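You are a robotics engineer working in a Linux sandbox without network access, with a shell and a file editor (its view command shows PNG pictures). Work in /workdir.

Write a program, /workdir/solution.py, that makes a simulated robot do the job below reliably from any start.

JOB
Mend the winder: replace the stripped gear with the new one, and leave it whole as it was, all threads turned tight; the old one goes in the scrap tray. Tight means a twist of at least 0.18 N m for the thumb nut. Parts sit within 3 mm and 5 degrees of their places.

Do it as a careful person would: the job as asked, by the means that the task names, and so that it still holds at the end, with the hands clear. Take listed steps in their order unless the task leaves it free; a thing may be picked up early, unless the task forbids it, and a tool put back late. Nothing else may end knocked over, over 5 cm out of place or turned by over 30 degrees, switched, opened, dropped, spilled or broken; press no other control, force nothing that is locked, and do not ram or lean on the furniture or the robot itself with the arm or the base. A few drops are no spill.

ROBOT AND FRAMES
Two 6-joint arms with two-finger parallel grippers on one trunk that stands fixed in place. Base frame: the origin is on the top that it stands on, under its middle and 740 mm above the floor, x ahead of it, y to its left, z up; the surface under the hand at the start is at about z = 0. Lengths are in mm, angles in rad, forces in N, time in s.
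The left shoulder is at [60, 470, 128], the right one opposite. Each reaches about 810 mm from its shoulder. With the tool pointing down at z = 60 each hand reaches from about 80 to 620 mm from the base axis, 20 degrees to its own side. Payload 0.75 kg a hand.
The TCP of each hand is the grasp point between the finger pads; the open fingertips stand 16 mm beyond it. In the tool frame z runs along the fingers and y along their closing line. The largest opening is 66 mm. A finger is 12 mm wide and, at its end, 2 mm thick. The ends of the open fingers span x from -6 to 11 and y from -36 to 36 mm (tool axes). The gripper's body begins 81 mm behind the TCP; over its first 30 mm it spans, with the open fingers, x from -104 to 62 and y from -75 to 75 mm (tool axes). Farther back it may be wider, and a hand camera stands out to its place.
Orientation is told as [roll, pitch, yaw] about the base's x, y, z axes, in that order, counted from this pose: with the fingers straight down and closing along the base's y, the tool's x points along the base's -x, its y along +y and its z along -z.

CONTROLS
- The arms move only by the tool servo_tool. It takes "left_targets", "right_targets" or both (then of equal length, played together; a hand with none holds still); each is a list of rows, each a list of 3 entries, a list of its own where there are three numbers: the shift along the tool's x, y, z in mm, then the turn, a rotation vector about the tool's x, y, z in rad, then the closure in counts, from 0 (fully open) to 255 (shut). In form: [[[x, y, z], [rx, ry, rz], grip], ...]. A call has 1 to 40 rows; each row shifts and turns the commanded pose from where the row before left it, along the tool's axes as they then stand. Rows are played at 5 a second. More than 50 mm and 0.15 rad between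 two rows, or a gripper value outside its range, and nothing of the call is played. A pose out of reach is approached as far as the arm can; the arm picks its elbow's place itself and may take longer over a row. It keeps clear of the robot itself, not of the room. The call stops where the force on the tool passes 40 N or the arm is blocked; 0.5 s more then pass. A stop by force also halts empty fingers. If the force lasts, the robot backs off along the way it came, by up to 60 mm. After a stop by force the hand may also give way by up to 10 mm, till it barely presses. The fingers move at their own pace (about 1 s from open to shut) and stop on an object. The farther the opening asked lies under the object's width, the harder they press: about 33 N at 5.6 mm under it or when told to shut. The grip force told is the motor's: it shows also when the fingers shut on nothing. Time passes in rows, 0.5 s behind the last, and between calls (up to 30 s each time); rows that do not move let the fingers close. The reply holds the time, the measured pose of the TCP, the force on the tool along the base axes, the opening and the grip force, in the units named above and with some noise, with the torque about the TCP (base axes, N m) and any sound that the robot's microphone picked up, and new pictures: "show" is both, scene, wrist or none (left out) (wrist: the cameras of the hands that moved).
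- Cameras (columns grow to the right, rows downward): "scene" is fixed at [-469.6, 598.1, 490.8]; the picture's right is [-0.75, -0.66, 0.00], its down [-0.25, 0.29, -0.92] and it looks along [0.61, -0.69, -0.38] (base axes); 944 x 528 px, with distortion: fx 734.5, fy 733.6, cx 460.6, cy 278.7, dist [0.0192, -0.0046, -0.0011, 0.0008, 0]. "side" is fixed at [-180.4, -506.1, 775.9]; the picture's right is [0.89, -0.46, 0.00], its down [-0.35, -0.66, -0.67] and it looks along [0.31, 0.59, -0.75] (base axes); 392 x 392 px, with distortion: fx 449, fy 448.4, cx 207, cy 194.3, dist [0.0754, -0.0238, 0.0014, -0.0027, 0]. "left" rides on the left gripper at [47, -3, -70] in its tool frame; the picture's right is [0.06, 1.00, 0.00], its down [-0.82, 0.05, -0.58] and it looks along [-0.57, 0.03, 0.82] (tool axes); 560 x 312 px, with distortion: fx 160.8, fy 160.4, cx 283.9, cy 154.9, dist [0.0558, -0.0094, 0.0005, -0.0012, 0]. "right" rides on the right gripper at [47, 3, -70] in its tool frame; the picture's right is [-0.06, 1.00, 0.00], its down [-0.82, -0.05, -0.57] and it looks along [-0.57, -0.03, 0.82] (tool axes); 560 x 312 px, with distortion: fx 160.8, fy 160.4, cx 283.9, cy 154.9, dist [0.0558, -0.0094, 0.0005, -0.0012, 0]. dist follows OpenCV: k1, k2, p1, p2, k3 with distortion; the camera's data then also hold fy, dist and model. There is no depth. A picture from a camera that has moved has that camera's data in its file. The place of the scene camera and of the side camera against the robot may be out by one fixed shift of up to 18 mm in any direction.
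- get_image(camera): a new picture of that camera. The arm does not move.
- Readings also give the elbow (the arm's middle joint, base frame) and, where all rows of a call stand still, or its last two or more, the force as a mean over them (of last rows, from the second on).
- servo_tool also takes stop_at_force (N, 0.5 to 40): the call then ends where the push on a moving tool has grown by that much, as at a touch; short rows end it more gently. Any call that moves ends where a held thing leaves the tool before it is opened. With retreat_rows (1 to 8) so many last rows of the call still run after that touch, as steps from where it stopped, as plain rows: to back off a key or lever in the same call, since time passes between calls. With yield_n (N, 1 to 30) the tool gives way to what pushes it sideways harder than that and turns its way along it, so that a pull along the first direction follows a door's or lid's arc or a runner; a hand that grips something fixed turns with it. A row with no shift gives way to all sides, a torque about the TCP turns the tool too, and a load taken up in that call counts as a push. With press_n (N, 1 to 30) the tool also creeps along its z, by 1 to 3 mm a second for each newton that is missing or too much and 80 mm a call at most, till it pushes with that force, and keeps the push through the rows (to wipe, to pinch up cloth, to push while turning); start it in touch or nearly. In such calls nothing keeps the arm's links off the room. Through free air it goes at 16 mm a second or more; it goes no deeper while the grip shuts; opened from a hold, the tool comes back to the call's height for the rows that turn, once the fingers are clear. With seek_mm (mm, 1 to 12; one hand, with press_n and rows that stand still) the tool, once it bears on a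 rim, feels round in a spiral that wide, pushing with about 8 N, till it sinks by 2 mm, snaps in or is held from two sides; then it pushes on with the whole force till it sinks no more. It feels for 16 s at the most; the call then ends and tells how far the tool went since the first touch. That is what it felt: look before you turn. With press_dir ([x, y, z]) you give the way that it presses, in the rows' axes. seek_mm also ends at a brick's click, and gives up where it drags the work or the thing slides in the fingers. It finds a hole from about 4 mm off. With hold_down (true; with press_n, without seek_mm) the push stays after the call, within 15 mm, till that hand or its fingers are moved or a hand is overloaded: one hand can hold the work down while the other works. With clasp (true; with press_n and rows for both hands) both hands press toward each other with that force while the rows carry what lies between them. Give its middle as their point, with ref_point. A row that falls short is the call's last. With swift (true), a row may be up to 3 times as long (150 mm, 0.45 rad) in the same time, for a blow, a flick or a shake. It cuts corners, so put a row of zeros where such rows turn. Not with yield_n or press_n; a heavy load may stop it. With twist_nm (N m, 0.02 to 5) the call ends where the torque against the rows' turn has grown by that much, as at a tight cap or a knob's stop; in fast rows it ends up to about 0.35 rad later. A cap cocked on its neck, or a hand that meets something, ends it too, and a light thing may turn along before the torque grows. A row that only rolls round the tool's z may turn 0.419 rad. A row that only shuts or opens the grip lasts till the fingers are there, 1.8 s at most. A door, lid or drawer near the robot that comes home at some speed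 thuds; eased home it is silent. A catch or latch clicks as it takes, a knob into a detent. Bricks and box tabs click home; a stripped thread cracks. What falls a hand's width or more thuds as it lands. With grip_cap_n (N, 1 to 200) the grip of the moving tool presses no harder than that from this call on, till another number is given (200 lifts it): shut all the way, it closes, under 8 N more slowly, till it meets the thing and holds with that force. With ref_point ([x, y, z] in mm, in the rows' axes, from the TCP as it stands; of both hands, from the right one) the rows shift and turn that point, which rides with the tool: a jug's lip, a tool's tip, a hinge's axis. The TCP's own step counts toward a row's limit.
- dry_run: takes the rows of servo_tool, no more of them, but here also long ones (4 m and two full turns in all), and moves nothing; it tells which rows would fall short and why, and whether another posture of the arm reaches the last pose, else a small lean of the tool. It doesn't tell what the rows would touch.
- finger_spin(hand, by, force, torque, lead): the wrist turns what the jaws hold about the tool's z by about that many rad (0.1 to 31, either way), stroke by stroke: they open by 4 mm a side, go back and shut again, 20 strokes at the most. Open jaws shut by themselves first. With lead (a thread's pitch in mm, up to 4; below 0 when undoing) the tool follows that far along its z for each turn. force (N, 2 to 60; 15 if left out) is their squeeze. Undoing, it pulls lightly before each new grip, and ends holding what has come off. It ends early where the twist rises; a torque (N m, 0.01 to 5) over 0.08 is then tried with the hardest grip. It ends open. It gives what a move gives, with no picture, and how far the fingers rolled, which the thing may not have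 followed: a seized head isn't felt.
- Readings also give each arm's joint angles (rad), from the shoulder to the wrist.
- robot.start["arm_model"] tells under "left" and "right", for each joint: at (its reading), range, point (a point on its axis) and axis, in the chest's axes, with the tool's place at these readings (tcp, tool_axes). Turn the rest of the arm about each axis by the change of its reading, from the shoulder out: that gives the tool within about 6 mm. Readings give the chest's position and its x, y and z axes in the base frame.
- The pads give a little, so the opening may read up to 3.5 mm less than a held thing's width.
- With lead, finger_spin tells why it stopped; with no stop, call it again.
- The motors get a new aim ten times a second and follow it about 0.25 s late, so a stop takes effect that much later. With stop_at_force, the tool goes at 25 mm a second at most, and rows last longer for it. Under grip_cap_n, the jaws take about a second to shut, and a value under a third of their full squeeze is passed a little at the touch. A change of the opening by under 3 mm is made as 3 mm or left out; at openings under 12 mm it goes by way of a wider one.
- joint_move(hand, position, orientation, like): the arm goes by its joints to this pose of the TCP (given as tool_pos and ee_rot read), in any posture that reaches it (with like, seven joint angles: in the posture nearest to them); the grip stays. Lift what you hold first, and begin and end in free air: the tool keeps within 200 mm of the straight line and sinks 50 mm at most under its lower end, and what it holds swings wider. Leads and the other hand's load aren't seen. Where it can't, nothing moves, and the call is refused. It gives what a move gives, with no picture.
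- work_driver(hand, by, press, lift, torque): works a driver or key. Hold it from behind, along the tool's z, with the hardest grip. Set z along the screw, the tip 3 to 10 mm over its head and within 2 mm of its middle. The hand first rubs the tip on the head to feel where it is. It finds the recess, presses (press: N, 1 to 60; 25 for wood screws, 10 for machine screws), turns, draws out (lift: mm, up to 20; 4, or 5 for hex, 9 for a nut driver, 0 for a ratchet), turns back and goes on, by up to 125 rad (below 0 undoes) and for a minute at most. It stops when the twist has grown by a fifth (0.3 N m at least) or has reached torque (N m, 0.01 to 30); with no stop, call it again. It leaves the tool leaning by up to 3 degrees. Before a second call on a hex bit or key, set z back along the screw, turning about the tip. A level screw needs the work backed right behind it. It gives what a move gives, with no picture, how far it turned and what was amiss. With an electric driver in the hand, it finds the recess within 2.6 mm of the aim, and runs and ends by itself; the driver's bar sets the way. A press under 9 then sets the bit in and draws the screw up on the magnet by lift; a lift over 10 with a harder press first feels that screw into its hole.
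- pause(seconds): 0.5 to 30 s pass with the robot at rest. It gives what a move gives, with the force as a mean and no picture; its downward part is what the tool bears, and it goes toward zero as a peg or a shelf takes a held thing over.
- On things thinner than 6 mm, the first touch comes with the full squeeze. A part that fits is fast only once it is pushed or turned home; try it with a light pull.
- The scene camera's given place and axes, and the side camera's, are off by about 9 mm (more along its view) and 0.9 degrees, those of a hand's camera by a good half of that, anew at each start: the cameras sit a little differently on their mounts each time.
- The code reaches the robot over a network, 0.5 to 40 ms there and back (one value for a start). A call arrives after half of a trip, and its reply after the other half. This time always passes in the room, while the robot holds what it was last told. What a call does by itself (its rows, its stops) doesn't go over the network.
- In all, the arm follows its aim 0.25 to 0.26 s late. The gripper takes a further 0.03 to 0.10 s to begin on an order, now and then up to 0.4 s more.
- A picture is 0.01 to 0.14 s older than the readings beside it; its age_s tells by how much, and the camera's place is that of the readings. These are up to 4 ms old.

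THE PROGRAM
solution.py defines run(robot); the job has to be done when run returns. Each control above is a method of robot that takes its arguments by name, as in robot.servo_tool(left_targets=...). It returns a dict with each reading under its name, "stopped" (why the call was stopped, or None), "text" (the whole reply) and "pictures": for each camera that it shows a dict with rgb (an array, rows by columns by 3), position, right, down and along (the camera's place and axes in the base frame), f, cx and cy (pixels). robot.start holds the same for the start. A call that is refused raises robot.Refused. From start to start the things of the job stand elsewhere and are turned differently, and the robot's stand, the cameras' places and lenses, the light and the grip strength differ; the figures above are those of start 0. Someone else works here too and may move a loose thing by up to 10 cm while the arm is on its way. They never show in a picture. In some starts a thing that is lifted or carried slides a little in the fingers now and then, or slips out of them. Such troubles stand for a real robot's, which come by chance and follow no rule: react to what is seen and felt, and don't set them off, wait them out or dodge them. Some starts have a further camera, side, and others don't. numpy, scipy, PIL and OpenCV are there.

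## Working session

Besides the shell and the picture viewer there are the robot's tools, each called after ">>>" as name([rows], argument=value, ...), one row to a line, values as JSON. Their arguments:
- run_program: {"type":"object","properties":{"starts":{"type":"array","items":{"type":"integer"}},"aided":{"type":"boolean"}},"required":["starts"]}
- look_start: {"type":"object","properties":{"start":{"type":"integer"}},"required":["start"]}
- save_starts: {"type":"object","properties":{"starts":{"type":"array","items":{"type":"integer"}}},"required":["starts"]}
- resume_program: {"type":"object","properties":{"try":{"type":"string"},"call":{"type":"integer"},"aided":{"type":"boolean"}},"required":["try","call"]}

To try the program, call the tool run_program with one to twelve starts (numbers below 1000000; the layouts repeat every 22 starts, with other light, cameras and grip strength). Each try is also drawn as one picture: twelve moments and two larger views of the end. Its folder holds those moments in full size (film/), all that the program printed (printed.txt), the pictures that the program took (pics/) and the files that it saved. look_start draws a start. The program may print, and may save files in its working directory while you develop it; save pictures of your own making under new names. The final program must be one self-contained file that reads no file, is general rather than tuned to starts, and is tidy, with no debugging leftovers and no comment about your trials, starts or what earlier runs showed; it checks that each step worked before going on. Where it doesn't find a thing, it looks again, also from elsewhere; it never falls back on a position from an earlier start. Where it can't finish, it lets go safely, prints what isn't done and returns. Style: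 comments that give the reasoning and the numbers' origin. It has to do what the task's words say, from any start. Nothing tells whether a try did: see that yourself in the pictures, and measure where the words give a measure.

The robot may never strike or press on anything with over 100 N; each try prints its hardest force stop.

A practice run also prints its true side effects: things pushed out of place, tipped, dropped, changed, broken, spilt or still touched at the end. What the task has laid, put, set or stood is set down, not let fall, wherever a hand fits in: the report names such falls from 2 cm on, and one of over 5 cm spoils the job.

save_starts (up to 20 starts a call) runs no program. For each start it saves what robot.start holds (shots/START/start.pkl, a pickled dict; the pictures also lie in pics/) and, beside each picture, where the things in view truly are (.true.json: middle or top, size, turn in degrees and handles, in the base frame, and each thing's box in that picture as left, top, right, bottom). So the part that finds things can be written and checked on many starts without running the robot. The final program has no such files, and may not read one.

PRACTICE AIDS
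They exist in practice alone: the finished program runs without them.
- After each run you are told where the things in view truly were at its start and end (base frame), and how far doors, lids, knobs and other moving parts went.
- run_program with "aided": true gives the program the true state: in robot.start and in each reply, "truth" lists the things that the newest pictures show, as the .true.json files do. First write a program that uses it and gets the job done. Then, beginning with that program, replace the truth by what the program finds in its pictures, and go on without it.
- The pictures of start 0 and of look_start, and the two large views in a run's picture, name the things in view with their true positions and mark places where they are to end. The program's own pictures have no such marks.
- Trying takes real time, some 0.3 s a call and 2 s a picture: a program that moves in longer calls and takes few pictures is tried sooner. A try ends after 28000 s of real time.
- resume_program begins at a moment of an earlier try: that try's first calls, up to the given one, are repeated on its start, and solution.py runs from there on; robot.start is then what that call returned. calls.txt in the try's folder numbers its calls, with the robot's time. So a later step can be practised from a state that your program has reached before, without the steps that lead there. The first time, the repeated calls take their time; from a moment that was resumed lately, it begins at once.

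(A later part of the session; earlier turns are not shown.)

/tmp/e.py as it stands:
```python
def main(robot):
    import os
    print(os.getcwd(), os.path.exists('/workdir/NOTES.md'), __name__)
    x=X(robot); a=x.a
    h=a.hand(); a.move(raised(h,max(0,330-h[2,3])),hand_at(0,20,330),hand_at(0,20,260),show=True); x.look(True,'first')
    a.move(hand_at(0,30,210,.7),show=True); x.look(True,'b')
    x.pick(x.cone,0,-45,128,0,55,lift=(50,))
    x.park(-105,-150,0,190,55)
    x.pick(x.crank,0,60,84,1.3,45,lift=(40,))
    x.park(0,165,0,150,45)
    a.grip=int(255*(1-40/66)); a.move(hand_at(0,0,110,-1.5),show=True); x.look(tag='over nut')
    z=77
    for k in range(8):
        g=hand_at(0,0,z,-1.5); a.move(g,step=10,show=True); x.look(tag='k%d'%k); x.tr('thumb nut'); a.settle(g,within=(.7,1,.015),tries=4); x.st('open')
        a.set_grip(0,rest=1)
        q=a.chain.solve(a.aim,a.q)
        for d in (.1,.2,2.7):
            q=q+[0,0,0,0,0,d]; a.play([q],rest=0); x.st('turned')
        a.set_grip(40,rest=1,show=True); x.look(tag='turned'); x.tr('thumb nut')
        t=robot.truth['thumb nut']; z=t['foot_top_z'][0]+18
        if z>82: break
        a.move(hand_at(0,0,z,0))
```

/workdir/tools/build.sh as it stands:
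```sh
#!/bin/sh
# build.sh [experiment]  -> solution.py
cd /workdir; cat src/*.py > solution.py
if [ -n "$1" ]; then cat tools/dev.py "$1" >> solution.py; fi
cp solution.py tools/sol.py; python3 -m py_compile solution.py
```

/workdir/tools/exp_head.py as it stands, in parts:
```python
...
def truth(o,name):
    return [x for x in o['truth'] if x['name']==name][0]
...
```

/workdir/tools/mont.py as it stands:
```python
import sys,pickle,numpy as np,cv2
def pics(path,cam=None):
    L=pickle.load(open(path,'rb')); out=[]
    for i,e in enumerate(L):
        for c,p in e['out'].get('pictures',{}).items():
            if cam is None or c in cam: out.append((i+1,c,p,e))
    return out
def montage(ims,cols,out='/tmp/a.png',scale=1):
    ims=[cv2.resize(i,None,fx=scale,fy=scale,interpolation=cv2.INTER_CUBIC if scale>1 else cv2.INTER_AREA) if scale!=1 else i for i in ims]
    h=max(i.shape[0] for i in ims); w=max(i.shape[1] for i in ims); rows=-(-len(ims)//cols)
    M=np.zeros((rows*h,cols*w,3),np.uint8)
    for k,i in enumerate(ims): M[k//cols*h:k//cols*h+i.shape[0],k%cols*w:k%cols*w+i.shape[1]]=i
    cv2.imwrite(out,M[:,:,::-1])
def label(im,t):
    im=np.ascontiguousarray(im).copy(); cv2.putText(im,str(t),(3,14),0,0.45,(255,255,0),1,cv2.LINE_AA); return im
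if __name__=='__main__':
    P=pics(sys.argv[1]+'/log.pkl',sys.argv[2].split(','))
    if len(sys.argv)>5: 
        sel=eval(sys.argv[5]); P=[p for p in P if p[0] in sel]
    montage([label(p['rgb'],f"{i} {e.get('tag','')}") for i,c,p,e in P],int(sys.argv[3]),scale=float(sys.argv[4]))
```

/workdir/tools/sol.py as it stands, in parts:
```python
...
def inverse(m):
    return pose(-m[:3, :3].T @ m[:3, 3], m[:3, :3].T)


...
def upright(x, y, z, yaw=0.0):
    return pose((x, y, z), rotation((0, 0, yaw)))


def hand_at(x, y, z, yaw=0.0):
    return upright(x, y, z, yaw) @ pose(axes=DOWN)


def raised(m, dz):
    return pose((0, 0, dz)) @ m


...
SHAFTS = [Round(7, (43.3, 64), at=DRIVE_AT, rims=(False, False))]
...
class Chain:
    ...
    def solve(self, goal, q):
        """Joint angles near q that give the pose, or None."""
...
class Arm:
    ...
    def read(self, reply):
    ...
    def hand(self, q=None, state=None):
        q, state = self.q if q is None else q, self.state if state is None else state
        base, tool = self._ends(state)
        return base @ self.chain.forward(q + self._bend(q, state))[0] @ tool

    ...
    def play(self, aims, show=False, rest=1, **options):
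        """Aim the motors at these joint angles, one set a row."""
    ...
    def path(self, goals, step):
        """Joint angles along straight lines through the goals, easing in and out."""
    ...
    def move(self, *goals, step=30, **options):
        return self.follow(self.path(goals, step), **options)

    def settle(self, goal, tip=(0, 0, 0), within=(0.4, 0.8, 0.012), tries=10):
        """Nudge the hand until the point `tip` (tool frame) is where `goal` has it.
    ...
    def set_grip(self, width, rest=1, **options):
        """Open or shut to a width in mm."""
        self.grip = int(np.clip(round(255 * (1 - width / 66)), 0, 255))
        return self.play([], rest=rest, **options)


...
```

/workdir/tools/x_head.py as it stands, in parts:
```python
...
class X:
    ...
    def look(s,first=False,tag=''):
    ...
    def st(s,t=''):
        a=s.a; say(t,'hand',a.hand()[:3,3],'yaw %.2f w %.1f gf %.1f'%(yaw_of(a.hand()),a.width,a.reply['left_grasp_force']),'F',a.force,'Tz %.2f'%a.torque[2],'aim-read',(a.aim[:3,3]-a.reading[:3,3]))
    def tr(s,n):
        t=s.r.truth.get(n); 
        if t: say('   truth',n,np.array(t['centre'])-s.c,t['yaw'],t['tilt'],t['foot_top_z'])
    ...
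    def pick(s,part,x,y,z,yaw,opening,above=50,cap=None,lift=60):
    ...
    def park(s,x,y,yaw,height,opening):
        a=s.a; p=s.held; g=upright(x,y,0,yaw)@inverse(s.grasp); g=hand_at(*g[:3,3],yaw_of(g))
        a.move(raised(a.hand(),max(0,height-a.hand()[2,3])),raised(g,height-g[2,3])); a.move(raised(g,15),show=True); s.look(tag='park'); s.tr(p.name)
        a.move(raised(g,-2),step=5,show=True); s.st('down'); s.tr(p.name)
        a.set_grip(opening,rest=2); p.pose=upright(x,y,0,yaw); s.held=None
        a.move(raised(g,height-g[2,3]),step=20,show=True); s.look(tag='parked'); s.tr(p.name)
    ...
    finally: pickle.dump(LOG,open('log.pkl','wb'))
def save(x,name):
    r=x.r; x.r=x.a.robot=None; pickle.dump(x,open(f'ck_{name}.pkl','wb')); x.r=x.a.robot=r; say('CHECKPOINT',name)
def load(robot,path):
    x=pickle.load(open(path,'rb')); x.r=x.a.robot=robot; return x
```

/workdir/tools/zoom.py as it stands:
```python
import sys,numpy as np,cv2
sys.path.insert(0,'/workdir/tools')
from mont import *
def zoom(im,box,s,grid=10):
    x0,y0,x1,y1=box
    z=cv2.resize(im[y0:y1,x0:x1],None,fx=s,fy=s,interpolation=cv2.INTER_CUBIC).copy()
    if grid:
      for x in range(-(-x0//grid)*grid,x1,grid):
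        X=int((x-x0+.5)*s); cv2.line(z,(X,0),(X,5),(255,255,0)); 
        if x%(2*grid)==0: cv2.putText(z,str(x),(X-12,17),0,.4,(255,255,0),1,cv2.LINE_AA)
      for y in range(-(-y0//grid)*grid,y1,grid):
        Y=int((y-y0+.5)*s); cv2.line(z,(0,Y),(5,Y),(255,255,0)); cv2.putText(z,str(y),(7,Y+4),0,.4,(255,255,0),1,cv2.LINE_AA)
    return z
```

>>> run_program(starts=[5], aided=true)

```text
start 5: the program ran to its end; ended at 198 s after 101 calls; force stops 0; side effects: none; picture: runs/007_start5/film.png
truly, at the start (base frame, mm): drive gear middle [235.0, 160.0, 47.0], turned -90.0 degrees; cone gear middle [235.0, 55.0, 44.0], turned -90.0 degrees; new gear middle [307.0, -101.0, 11.0], turned -74.0 degrees; gear cover middle [235.0, 115.0, 37.0], turned -90.0 degrees; thumb nut middle [235.0, 100.0, 65.0], turned -90.0 degrees; crank middle [235.0, 181.0, 88.0], turned -90.0 degrees; yarn cone middle [235.0, 55.0, 99.0], turned -90.0 degrees; winder scrap top [230.0, 390.0, 4.0], turned -90.0 degrees; scrap tray middle [230.0, 390.0, 11.0], turned -90.0 degrees; leaflet middle [535.0, 228.0, 133.0], turned -79.0 degrees; yarn cake middle [565.0, -405.0, 30.0], turned -180.0 degrees; yarn cake middle [600.0, -510.0, 30.0], turned -180.0 degrees
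truly, at the end (base frame, mm): drive gear middle [235.0, 160.0, 47.0], turned -90.0 degrees; cone gear middle [235.0, 55.0, 44.0], turned -90.0 degrees; new gear middle [307.0, -101.0, 11.0], turned -74.0 degrees; gear cover middle [235.0, 115.0, 37.0], turned -90.0 degrees; thumb nut middle [235.0, 100.0, 69.0], turned -152.0 degrees; crank middle [234.0, 295.0, 20.0], turned -90.0 degrees; yarn cone middle [131.0, -50.0, 41.0], turned -90.0 degrees; winder scrap top [230.0, 390.0, 4.0], turned -90.0 degrees; scrap tray middle [230.0, 390.0, 11.0], turned -90.0 degrees; leaflet middle [535.0, 228.0, 133.0], turned -79.0 degrees; yarn cake middle [565.0, -405.0, 30.0], turned -180.0 degrees; yarn cake middle [600.0, -510.0, 30.0], turned -180.0 degrees
and [-0.14  0.64 79.78] moved [-0.05  0.23 -0.09] tilt [-0.18 -0.2 ]
[74]    truth thumb nut [ 0.  0. 68.] 52.0 0 [62.0, 74.0]
[76] look k5 match 0.74 n 194 hand [ 0.79  0.12 79.58] moved [0.16 0.15 0.01] tilt [-0.32  0.12]
[76]    truth thumb nut [ 0.  0. 68.] 52.0 0 [62.0, 74.0]
[77] open hand [-0.17 -0.33 79.56] yaw -1.50 w 39.8 gf 0.1 F [-0.2 -1.5 -1.1] Tz -0.01 aim-read [-0.94 -1.7   5.09]
[79] turned hand [ 0.26 -0.29 79.85] yaw -1.41 w 25.2 gf 32.5 F [-1.7  4.5  0.2] Tz -0.08 aim-read [-1.33 -1.7   4.79]
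[80] turned hand [ 0.31 -0.22 79.83] yaw -1.21 w 25.2 gf 33.1 F [-2.3  4.4  0.1] Tz -0.12 aim-read [-1.32 -1.69  4.79]
[81] turned hand [-0.32  0.72 80.23] yaw 1.49 w 25.0 gf 32.5 F [-2.5  5.7  0.1] Tz -0.07 aim-read [-1.23 -1.8   4.39]
[82] look turned match 0.68 n 192 hand [-0.24  1.24 80.13] moved [ 0.16  0.07 -0.3 ] tilt [-0.03  0.25]
[82]    truth thumb nut [ 0.  0. 68.] -135.0 0 [62.0, 74.0]
[84] look k6 match 0.75 n 197 hand [ 1.7  -0.49 80.71] moved [0.04 0.05 0.15] tilt [-0.02 -0.07]
[84]    truth thumb nut [ 0.  0. 68.] -135.0 0 [62.0, 74.0]
[88] open hand [ 0.32 -0.56 79.85] yaw -1.50 w 40.0 gf 0.2 F [ 2.6 -3.4  0.1] Tz 0.00 aim-read [-0.79 -1.8   4.33]
[90] turned hand [ 0.38 -0.54 79.86] yaw -1.40 w 25.8 gf 32.7 F [ 3.  -6.2  3. ] Tz -0.02 aim-read [-0.78 -1.8   4.33]
[91] turned hand [ 0.46 -0.51 79.86] yaw -1.20 w 25.8 gf 33.5 F [-1.1  2.6  0.5] Tz -0.07 aim-read [-0.78 -1.8   4.33]
[92] turned hand [ 0.19  0.76 80.37] yaw 1.50 w 25.8 gf 32.8 F [-1.3  3.2  0.9] Tz -0.04 aim-read [-0.78 -2.11  3.84]
[93] look turned match 0.73 n 193 hand [ 0.18  1.   79.86] moved [-0.11  0.4  -0.41] tilt [0.35 0.34]
[93]    truth thumb nut [ 0.  0. 69.] 37.0 0 [63.0, 75.0]
[95] look k7 match 0.74 n 196 hand [ 0.34  0.18 81.6 ] moved [ 0.07  0.18 -0.14] tilt [-0.09  0.  ]
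[95]    truth thumb nut [ 0.  0. 69.] 37.0 0 [63.0, 75.0]
[95] open hand [ 0.34  0.18 81.6 ] yaw -1.50 w 39.8 gf 0.0 F [-2.6  4.6 -2.8] Tz 0.03 aim-read [-1.11 -2.01  4.27]
[97] turned hand [ 0.26  0.1  81.7 ] yaw -1.41 w 25.8 gf 33.1 F [-0.7  4.4 -0.1] Tz -0.03 aim-read [-1.01 -1.91  4.17]
[98] turned hand [ 0.23  0.05 81.69] yaw -1.21 w 25.8 gf 33.2 F [ 1.5 -4.2  1.7] Tz -0.03 aim-read [-0.9  -1.81  4.17]
[99] turned hand [-0.02  0.29 82.05] yaw 1.49 w 25.8 gf 32.8 F [ 1.8 -3.3  1.2] Tz 0.02 aim-read [-1.01 -1.22  3.87]
[100] look turned match 0.70 n 193 hand [-0.07  0.52 82.11] moved [-0.22  0.14 -0.1 ] tilt [-0.01 -0.09]
[100]    truth thumb nut [ 0.  0. 69.] -152.0 0 [63.0, 75.0]
```

```bash
cd /workdir; head -1 runs/007_start5/printed.txt;  grep -A30 'over nut' runs/007_start5/printed.txt
```

```text
/workdir/runs/007_start5 True <run_path>
[27] look over nut match 0.89 n 231 hand [ -0.28   3.92 108.1 ] moved [-0.38  0.61  0.09] tilt [0.62 0.14]
[28] look k0 match 0.82 n 194 hand [-0.26 -1.3  75.59] moved [-0.14 -0.02 -0.27] tilt [0.19 0.46]
[28]    truth thumb nut [ 0.  0. 65.] -90.0 0 [59.0, 71.0]
[32] open hand [ 0.72 -1.16 76.66] yaw -1.50 w 40.4 gf 0.1 F [ 1.6 -5.  -4.3] Tz 0.03 aim-read [ 0.33 -2.38 11.27]
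[34] turned hand [ 0.33 -1.47 76.85] yaw -1.41 w 24.8 gf 32.8 F [ 3.8 -7.6  0.9] Tz 0.02 aim-read [ 0.73 -2.08 11.07]
[35] turned hand [ 0.52 -1.41 76.88] yaw -1.21 w 24.8 gf 32.8 F [  3.6 -10.3   0.2] Tz -0.11 aim-read [ 0.64 -2.18 11.07]
[36] turned hand [ 0.42  0.8  77.45] yaw 1.49 w 24.8 gf 33.1 F [-0.2 -2.2  0.1] Tz -0.14 aim-read [ 1.03 -3.69 10.47]
[37] look turned match 0.83 n 190 hand [ 0.73  1.12 77.36] moved [-0.16  0.67 -0.52] tilt [0.42 0.28]
[37]    truth thumb nut [ 0.  0. 65.] 84.0 0 [59.0, 71.0]
[39] look k1 match 0.78 n 194 hand [ 2.21 -0.05 78.63] moved [ 0.12  0.43 -0.13] tilt [-0.35 -0.38]
[39]    truth thumb nut [ 0.  0. 65.] 84.0 0 [59.0, 71.0]
[42] open hand [-0.04  0.52 77.43] yaw -1.51 w 39.8 gf 0.1 F [ 0.3 -3.8  0.8] Tz 0.02 aim-read [-0.41 -2.62  3.51]
[44] turned hand [ 0.28  0.55 77.31] yaw -1.41 w 25.4 gf 33.1 F [ 4.  -6.3  3.9] Tz 0.01 aim-read [-0.7  -2.62  3.61]
[45] turned hand [ 0.22  0.58 77.31] yaw -1.21 w 25.4 gf 32.9 F [ 2.2 -3.6  2.3] Tz -0.07 aim-read [-0.59 -2.62  3.61]
[46] turned hand [ 0.14 -0.54 78.07] yaw 1.48 w 25.2 gf 32.9 F [ 1.6 -2.5  0.2] Tz -0.01 aim-read [-0.7  -0.93  2.92]
[47] look turned match 0.76 n 191 hand [-0.14  0.1  77.71] moved [-0.39  0.48 -0.51] tilt [-0.42  0.22]
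[47]    truth thumb nut [ 0.  0. 66.] -103.0 0 [60.0, 72.0]
[49] look k2 match 0.83 n 195 hand [ 1.17  1.   79.97] moved [ 0.22  0.25 -0.08] tilt [-0.07 -0.07]
[49]    truth thumb nut [ 0.  0. 66.] -103.0 0 [60.0, 72.0]
[53] open hand [ 0.32  0.05 76.99] yaw -1.50 w 40.2 gf 0.1 F [ 2.3 -7.2 -5.8] Tz 0.03 aim-read [-0.38 -2.66 12.77]
[55] turned hand [ 0.45  0.18 78.02] yaw -1.42 w 25.8 gf 32.3 F [ 1.8 -5.7 -5.8] Tz -0.13 aim-read [-0.48 -2.76 11.77]
[56] turned hand [ 0.41  0.15 78.02] yaw -1.21 w 25.8 gf 33.5 F [ 1.8 -4.6 -4.5] Tz -0.14 aim-read [-0.37 -2.66 11.77]
[57] turned hand [-0.04  0.19 78.42] yaw 1.48 w 25.8 gf 33.2 F [ 1.2 -2.2 -3.2] Tz -0.11 aim-read [-0.48 -1.97 11.37]
[58] look turned match 0.73 n 190 hand [ 0.21  1.03 78.47] moved [-0.11  0.25 -0.34] tilt [ 0.2  -0.05]
[58]    truth thumb nut [ 0.  0. 66.] 69.0 0 [60.0, 72.0]
[60] look k3 match 0.73 n 194 hand [-0.76  2.03 77.96] moved [-0.1   0.21 -0.22] tilt [0.21 0.07]
[60]    truth thumb nut [ 0.  0. 66.] 69.0 0 [60.0, 72.0]
[62] open hand [-0.07 -0.34 78.16] yaw -1.50 w 39.8 gf 0.1 F [-0.7  0.4 -3. ] Tz -0.13 aim-read [-1.3  -1.38  4.9 ]
[64] turned hand [ 0.05  0.25 78.14] yaw -1.41 w 25.6 gf 33.0 F [-1.1  1.6  0.5] Tz -0.10 aim-read [-1.39 -1.98  4.9 ]
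[65] turned hand [ 0.01  0.26 78.24] yaw -1.21 w 25.6 gf 33.2 F [-2.   3.4 -1. ] Tz -0.07 aim-read [-1.28 -1.98  4.8 ]
[66] turned hand [ 0.1  -0.08 78.85] yaw 1.49 w 25.6 gf 33.4 F [ 0.5 -1.4 -0.2] Tz -0.07 aim-read [-1.39 -0.89  4.2 ]
```

```bash
cd /workdir; cat > tools/dev.py <<'EOF'


# ======== development harness ========
import pickle, time, sys, io
np.set_printoptions(precision=2, suppress=True, linewidth=200)
LOG=[]; RESUME=None; QUIET=[False]
class Spy:
    def __init__(s,robot):
        s._r=robot; s._old=pickle.load(open('/workdir/runs/%s/log.pkl'%RESUME[0],'rb'))[:RESUME[1]+1] if RESUME else []
        s.start=s._old[0]['out'] if s._old else robot.start; s.Refused=robot.Refused; s.truth={}; s._see(s.start); LOG.append(dict(name='start',out=s.start,args={})); QUIET[0]=bool(s._old)
    def _see(s,o):
        for t in o.get('truth',[]): s.truth[t['name']]=t
    def __getattr__(s,n):
        def f(*a,**k):
            i=len(LOG)
            if i<len(s._old):
                e=s._old[i]; o=e['out']; assert e['name']==n,('replay',i,n,e['name'])
                for h in('left_targets','right_targets'):
                    if h in k:
                        d=np.abs(np.sum([r[0] for r in k[h]],0)-np.sum([r[0] for r in e['args'][h]],0)).max()
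                        if d>.3: print('replay differs',i,d)
            else: QUIET[0]=False; o=getattr(s._r,n)(*a,**k)
            LOG.append(dict(name=n,args=k,out=o)); s._see(o)
            for l in o['text'].split('\n'):
                if l and not l.startswith(('t:','left','right','chest','taken')): say('  >',l[:300])
            return o
        return f
def say(*a):
    if not QUIET[0]: print(f'[{len(LOG)-1}]',*a)
def note(**k): LOG[-1].setdefault('notes',[]).append(k)
EOF
python3 - <<'EOF'
s=open('/workdir/tools/x_head.py').read(); s=s[:s.index('def save(x')]; open('/workdir/tools/x_head.py','w').write(s)
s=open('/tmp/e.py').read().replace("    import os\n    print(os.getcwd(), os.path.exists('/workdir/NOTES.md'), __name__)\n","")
s="RESUME=('007_start5',100)\n"+s+'''
    for k in range(14):
        a.move(hand_at(0,0,z,0),hand_at(0,0,z,-1.5)); g=hand_at(0,0,z,-1.5); a.settle(g,within=(.9,1,.015),tries=2)
        a.set_grip(0,rest=1); z0=a.hand()[2,3]
        a.play([a.chain.solve(a.aim,a.q)+[0,0,0,0,0,3.0]],rest=0)
        a.move(raised(a.hand(),4),show=True); x.st('pull'); x.tr('thumb nut')
        if a.hand()[2,3]>z0+3 and robot.truth['thumb nut']['foot_top_z'][0]>z-18+2.5: break
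        a.move(hand_at(0,0,z,1.5)); a.set_grip(40,rest=1); z=robot.truth['thumb nut']['foot_top_z'][0]+18
    x.nut.pose=upright(0,0,robot.truth['thumb nut']['foot_top_z'][0]); x.grasp=inverse(a.hand())@x.nut.pose; x.held=x.nut; x.nut.fitted=False
    a.move(raised(a.hand(),25),show=True); x.look(tag='nut off'); x.tr('thumb nut')
    x.park(-100,200,-1.0,130,40)
    x.pick(x.cover,0,0,62,0,45,lift=(10,40,70))
'''
open('/tmp/e.py','w').write(s)
EOF
cat tools/x_head.py /tmp/e.py > /tmp/exp.py; tools/build.sh /tmp/exp.py
```

```text
(no output)
```

>>> resume_program(try="007_start5", call=100, aided=true)

```text
start 5: the program ran to its end; ended at 312 s after 55 calls; force stops 0; side effects: winder cover is still touched; picture: runs/008_start5/film.png
truly, at the start (base frame, mm): drive gear middle [235.0, 160.0, 47.0], turned -90.0 degrees; cone gear middle [235.0, 55.0, 44.0], turned -90.0 degrees; new gear middle [307.0, -101.0, 11.0], turned -74.0 degrees; gear cover middle [235.0, 115.0, 37.0], turned -90.0 degrees; thumb nut middle [235.0, 100.0, 65.0], turned -90.0 degrees; crank middle [235.0, 181.0, 88.0], turned -90.0 degrees; yarn cone middle [235.0, 55.0, 99.0], turned -90.0 degrees; winder scrap top [230.0, 390.0, 4.0], turned -90.0 degrees; scrap tray middle [230.0, 390.0, 11.0], turned -90.0 degrees; leaflet middle [535.0, 228.0, 133.0], turned -79.0 degrees; yarn cake middle [565.0, -405.0, 30.0], turned -180.0 degrees; yarn cake middle [600.0, -510.0, 30.0], turned -180.0 degrees
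truly, at the end (base frame, mm): drive gear middle [235.0, 160.0, 47.0], turned -90.0 degrees; cone gear middle [235.0, 55.0, 44.0], turned -90.0 degrees; new gear middle [307.0, -101.0, 11.0], turned -74.0 degrees; gear cover middle [235.0, 114.0, 109.0], turned -90.0 degrees; thumb nut middle [135.0, 300.0, 6.0], turned -52.0 degrees; crank middle [234.0, 295.0, 20.0], turned -90.0 degrees; yarn cone middle [131.0, -50.0, 41.0], turned -90.0 degrees; stripped gear middle [235.0, 100.0, 29.0], turned -90.0 degrees; winder scrap top [230.0, 390.0, 4.0], turned -90.0 degrees; scrap tray middle [230.0, 390.0, 11.0], turned -90.0 degrees; leaflet middle [535.0, 228.0, 133.0], turned -79.0 degrees; yarn cake middle [565.0, -405.0, 30.0], turned -180.0 degrees; yarn cake middle [600.0, -510.0, 30.0], turned -180.0 degrees
.6 F [ -4.1   8.2 -23. ] Tz -0.06 aim-read [-0.81 -3.57 19.73]
[121]    truth thumb nut [ 0.  0. 71.] 10.0 0 [65.0, 77.0]
[129] pull hand [-0.3   0.94 86.75] yaw 1.50 w 25.0 gf 33.2 F [ -2.1   7.7 -22.2] Tz -0.04 aim-read [-1.3  -4.17 18.1 ]
[129]    truth thumb nut [ 0.  0. 72.] -170.0 0 [66.0, 78.0]
[137] pull hand [ 0.44 -1.56 92.79] yaw 1.49 w 25.4 gf 33.3 F [ 2.6 -7.4 -4.2] Tz 0.05 aim-read [-2.65 -2.29 14.02]
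[137]    truth thumb nut [ 1. -2. 80.] 4.0 0 [74.0, 86.0]
[138] look nut off match 0.77 n 173 hand [  0.79  -1.9  118.28] moved [ 0.03 -0.06 -0.05] tilt [-0.22 -0.14]
[138]    truth thumb nut [  1.  -2. 105.] 4.0 0 [99.0, 111.0]
[140] look park match 0.71 n 41 hand [-100.1   199.57   35.03] moved [ 0.09  0.2  -0.14] tilt [ 0.12 -0.17]
[140]    truth thumb nut [-100.  199.   22.] -53.0 0 [16.0, 28.0]
[141] down hand [-100.56  199.76   18.7 ] yaw 0.49 w 25.2 gf 33.0 F [-1.8  3.9 24.5] Tz -0.13 aim-read [-4.98  2.07 -7.28]
[141]    truth thumb nut [-100.  200.    6.] -52.0 0 [0.0, 12.0]
[143] look parked match 0.77 n 270 hand [-102.02  198.17  131.28] moved [ 0.11  0.1  -0.13] tilt [-0.73 -0.11]
[143]    truth thumb nut [-100.  200.    6.] -52.0 0 [0.0, 12.0]
[144] look above match 0.63 n 290 hand [  1.35   0.29 103.51] moved [0.3  0.43 0.1 ] tilt [0.95 0.42]
[145] look near match 0.63 n 276 hand [ 3.27 -1.89 75.64] moved [-0.01 -0.02 -0.04] tilt [0.11 0.13]
[151] look at match 0.63 n 266 hand [ 3.04  0.02 61.92] moved [ 0.17 -0.02 -0.  ] tilt [-0.1   0.11]
[151] open hand [ 3.04  0.02 61.92] yaw 0.00 w 45.2 gf 0.0 F [ 0.3 -2.9  5.3] Tz 0.03 aim-read [-4.04  0.53 -5.01]
[152] shut hand [ 3.07  0.52 60.42] yaw 0.00 w 27.2 gf 32.9 F [ 1.6 -6.1 11.1] Tz 0.04 aim-read [-4.04  0.03 -3.51]
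[152] look shut match 0.63 n 254 hand [ 3.08  0.63 60.41] moved [0.03 0.12 0.  ] tilt [-0.13  0.1 ]
[153] lifted hand [ 2.52  0.54 70.63] yaw 0.00 w 27.2 gf 33.3 F [  1.2   1.4 -10.5] Tz -0.02 aim-read [-2.04 -3.87 16.65]
[153] look lift match 0.91 n 69 hand [ 2.62  0.54 70.61] moved [ 0.14  0.03 -0.03] tilt [0.45 0.12]
[154] lifted hand [  2.25   0.37 102.12] yaw -0.00 w 27.2 gf 33.0 F [ 0.8  0.7 -9. ] Tz 0.00 aim-read [-1.46 -2.64 15.83]
[154] look lift match 0.87 n 46 hand [  2.37   0.21 102.19] moved [ 0.22 -0.08  0.06] tilt [-0.11 -0.03]
[155] lifted hand [  3.25  -0.32 131.72] yaw 0.00 w 27.2 gf 32.6 F [  0.7  -0.1 -10.2] Tz -0.03 aim-read [-2.82 -1.22 16.14]
[155] look lift match 0.89 n 46 hand [  3.13  -0.23 131.67] moved [-0.01  0.13 -0.03] tilt [-0.06 -0.03]
```

```bash
cd /workdir; ls runs; head -24 runs/008*/printed.txt; head -5 runs/008*/calls.txt; tail -2 runs/008*/calls.txt
```

```text
003_start5
004_start13
004_start5
004_start7
005_start5
006_start5
007_start5
008_start5
[105] pull hand [-0.08  0.34 82.4 ] yaw 1.49 w 24.8 gf 33.1 F [ -3.6   9.3 -18.6] Tz -0.05 aim-read [-0.09 -3.95 18.13]
[105]    truth thumb nut [ 0.  0. 70.] 17.0 0 [64.0, 76.0]
[113] pull hand [-0.33 -0.38 80.93] yaw 1.48 w 24.8 gf 33.2 F [ -3.6   9.3 -23.3] Tz -0.02 aim-read [-0.69 -3.8  18.99]
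[113]    truth thumb nut [ 0.  0. 71.] -169.0 0 [65.0, 77.0]
[121] pull hand [-0.35 -0.07 87.01] yaw 1.49 w 24.8 gf 32.6 F [ -4.1   8.2 -23. ] Tz -0.06 aim-read [-0.81 -3.57 19.73]
[121]    truth thumb nut [ 0.  0. 71.] 10.0 0 [65.0, 77.0]
[129] pull hand [-0.3   0.94 86.75] yaw 1.50 w 25.0 gf 33.2 F [ -2.1   7.7 -22.2] Tz -0.04 aim-read [-1.3  -4.17 18.1 ]
[129]    truth thumb nut [ 0.  0. 72.] -170.0 0 [66.0, 78.0]
[137] pull hand [ 0.44 -1.56 92.79] yaw 1.49 w 25.4 gf 33.3 F [ 2.6 -7.4 -4.2] Tz 0.05 aim-read [-2.65 -2.29 14.02]
[137]    truth thumb nut [ 1. -2. 80.] 4.0 0 [74.0, 86.0]
[138] look nut off match 0.77 n 173 hand [  0.79  -1.9  118.28] moved [ 0.03 -0.06 -0.05] tilt [-0.22 -0.14]
[138]    truth thumb nut [  1.  -2. 105.] 4.0 0 [99.0, 111.0]
[140] look park match 0.71 n 41 hand [-100.1   199.57   35.03] moved [ 0.09  0.2  -0.14] tilt [ 0.12 -0.17]
[140]    truth thumb nut [-100.  199.   22.] -53.0 0 [16.0, 28.0]
[141] down hand [-100.56  199.76   18.7 ] yaw 0.49 w 25.2 gf 33.0 F [-1.8  3.9 24.5] Tz -0.13 aim-read [-4.98  2.07 -7.28]
[141]    truth thumb nut [-100.  200.    6.] -52.0 0 [0.0, 12.0]
[143] look parked match 0.77 n 270 hand [-102.02  198.17  131.28] moved [ 0.11  0.1  -0.13] tilt [-0.73 -0.11]
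[143]    truth thumb nut [-100.  200.    6.] -52.0 0 [0.0, 12.0]
[144] look above match 0.63 n 290 hand [  1.35   0.29 103.51] moved [0.3  0.43 0.1 ] tilt [0.95 0.42]
[145] look near match 0.63 n 276 hand [ 3.27 -1.89 75.64] moved [-0.01 -0.02 -0.04] tilt [0.11 0.13]
[151] look at match 0.63 n 266 hand [ 3.04  0.02 61.92] moved [ 0.17 -0.02 -0.  ] tilt [-0.1   0.11]
[151] open hand [ 3.04  0.02 61.92] yaw 0.00 w 45.2 gf 0.0 F [ 0.3 -2.9  5.3] Tz 0.03 aim-read [-4.04  0.53 -5.01]
[152] shut hand [ 3.07  0.52 60.42] yaw 0.00 w 27.2 gf 32.9 F [ 1.6 -6.1 11.1] Tz 0.04 aim-read [-4.04  0.03 -3.51]
[152] look shut match 0.63 n 254 hand [ 3.08  0.63 60.41] moved [0.03 0.12 0.  ] tilt [-0.13  0.1 ]
1 3.7 s servo_tool
2 6.4 s servo_tool
3 9.1 s servo_tool
4 10.8 s servo_tool
5 12.4 s servo_tool
154 309.9 s servo_tool
155 311.9 s servo_tool
```

```bash
cd /workdir; sed -i "s/^RESUME=.*/RESUME=('008_start5',155)/" /tmp/e.py; cat >> /tmp/e.py <<'EOF'
    robot.get_image(camera='scene'); SHAFTS.clear()
    x.park(-125,40,0,150,45)
    for p in[(0,0,150,0),(0,0,100,0),(0,0,100,1.5),(0,0,100,-1.5),(30,30,110,0),(-40,0,90,0),(0,-60,180,-1.5),(0,-80,180,0),(0,-90,180,.7),(60,-190,180,0)]:
        a.move(hand_at(*p),show=True); x.look(tag=str(p))
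    robot.get_image(camera='scene'); print(robot.truth['stripped gear'])
EOF
cat tools/x_head.py /tmp/e.py > /tmp/exp.py; tools/build.sh /tmp/exp.py
```

```text
(no output)
```

>>> resume_program(try="008_start5", call=155, aided=true)

```text
start 5: the program crashed; ended at 355 s after 15 calls; force stops 0; side effects: none; picture: runs/009_start5/film.png
truly, at the start (base frame, mm): drive gear middle [235.0, 160.0, 47.0], turned -90.0 degrees; cone gear middle [235.0, 55.0, 44.0], turned -90.0 degrees; new gear middle [307.0, -101.0, 11.0], turned -74.0 degrees; gear cover middle [235.0, 115.0, 37.0], turned -90.0 degrees; thumb nut middle [235.0, 100.0, 65.0], turned -90.0 degrees; crank middle [235.0, 181.0, 88.0], turned -90.0 degrees; yarn cone middle [235.0, 55.0, 99.0], turned -90.0 degrees; winder scrap top [230.0, 390.0, 4.0], turned -90.0 degrees; scrap tray middle [230.0, 390.0, 11.0], turned -90.0 degrees; leaflet middle [535.0, 228.0, 133.0], turned -79.0 degrees; yarn cake middle [565.0, -405.0, 30.0], turned -180.0 degrees; yarn cake middle [600.0, -510.0, 30.0], turned -180.0 degrees
truly, at the end (base frame, mm): drive gear middle [235.0, 160.0, 47.0], turned -90.0 degrees; cone gear middle [235.0, 55.0, 44.0], turned -90.0 degrees; new gear middle [307.0, -101.0, 11.0], turned -74.0 degrees; gear cover middle [111.0, 148.0, 21.0], turned -90.0 degrees; thumb nut middle [135.0, 300.0, 6.0], turned -48.0 degrees; crank middle [234.0, 295.0, 20.0], turned -90.0 degrees; yarn cone middle [131.0, -50.0, 41.0], turned -90.0 degrees; stripped gear middle [235.0, 100.0, 29.0], turned -90.0 degrees; winder scrap top [230.0, 390.0, 4.0], turned -90.0 degrees; leaflet middle [535.0, 228.0, 133.0], turned -79.0 degrees; yarn cake middle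 [565.0, -405.0, 30.0], turned -180.0 degrees; scrap tray middle [230.0, 390.0, 11.0], turned -90.0 degrees; yarn cake middle [600.0, -510.0, 30.0], turned -180.0 degrees
[158] look park match 0.78 n 18 hand [-121.04   41.16   59.36] moved [0.2  0.05 0.39] tilt [-0.03 -0.15]
[159] down hand [-121.22   40.8    44.53] yaw 0.01 w 27.2 gf 33.0 F [ 1.8 -5.3 14.6] Tz 0.11 aim-read [-4.51  1.99 -6.43]
[161] look parked match 0.97 n 105 hand [-122.46   41.2   150.76] moved [-0.03  0.25  0.7 ] tilt [-0.29  0.01]
[162] look (0, 0, 150, 0) match 1.00 n 124 hand [ -1.15  -0.39 149.97] moved [-0.03 -0.04  0.47] tilt [0.5  0.18]
[163] look (0, 0, 100, 0) match 1.00 n 108 hand [  1.18  -1.61 100.12] moved [0.28 0.19 0.3 ] tilt [-0.2   0.09]
[164] look (0, 0, 100, 1.5) match 0.98 n 66 hand [ 1.04  0.98 98.14] moved [-0.22  0.2   0.19] tilt [0.08 0.19]
[165] look (0, 0, 100, -1.5) match 1.00 n 68 hand [ -1.02  -1.26 102.77] moved [0.06 0.03 0.46] tilt [-0.18  0.11]
[166] look (30, 30, 110, 0) match 1.00 n 86 hand [ 28.24  29.88 109.59] moved [-0.09  0.2   0.43] tilt [0.17 0.34]
[167] look (-40, 0, 90, 0) match 0.92 n 136 hand [-38.54  -0.94  89.09] moved [ 0.42 -0.02  0.28] tilt [-0.07 -0.11]
[168] look (0, -60, 180, -1.5) match 1.00 n 76 hand [ -0.38 -60.76 179.13] moved [ 0.16  0.12 -0.18] tilt [0.08 0.07]
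[169] look (0, -80, 180, 0) match 1.00 n 136 hand [ -0.08 -81.84 179.76] moved [0.23 0.24 0.22] tilt [-0.03  0.04]
[170] look (0, -90, 180, 0.7) match 0.96 n 140 hand [ -0.78 -91.03 178.68] moved [ 0.46 -0.19 -0.36] tilt [ 0.28 -0.1 ]
Traceback (most recent call last):
  File "solution.py", line 709, in run
    try: main(Spy(robot))
         ~~~~^^^^^^^^^^^^
  File "solution.py", line 747, in main
    a.move(hand_at(*p),show=True); x.look(tag=str(p))
    ~~~~~~^^^^^^^^^^^^^^^^^^^^^^^
  File "solution.py", line 567, in move
    return self.follow(self.path(goals, step), **options)
                       ~~~~~~~~~^^^^^^^^^^^^^
  File "solution.py", line 535, in path
    roll = self.joints_for(goal, track[-1])[5]
           ~~~~~~~~~~~~~~~^^^^^^^^^^^^^^^^^
  File "solution.py", line 479, in joints_for
    raise Unreachable()
<run_path>.Unreachable
```

```bash
cd /workdir; python3 tools/mont.py runs/009_start5 left 3 1 "range(152,200)"
```

```text
(no output)
```

View /tmp/a.png

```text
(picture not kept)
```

```bash
cd /workdir
cat > /tmp/z.py <<'EOF'
import sys; sys.path.insert(0,'/workdir/tools')
from zoom import *
L=pickle.load(open('/workdir/runs/009_start5/log.pkl','rb'))
g=lambda i:L[i]['out']['pictures']['left']['rgb']
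montage([zoom(g(163),(205,55,415,175),4),zoom(g(166),(150,10,360,130),4),zoom(g(164),(190,30,400,150),4),zoom(g(151),(190,100,400,220),4),zoom(g(167),(190,100,400,220),4),zoom(g(170),(130,20,340,140),4)],2)
EOF
python3 /tmp/z.py
```

```text
(no output)
```

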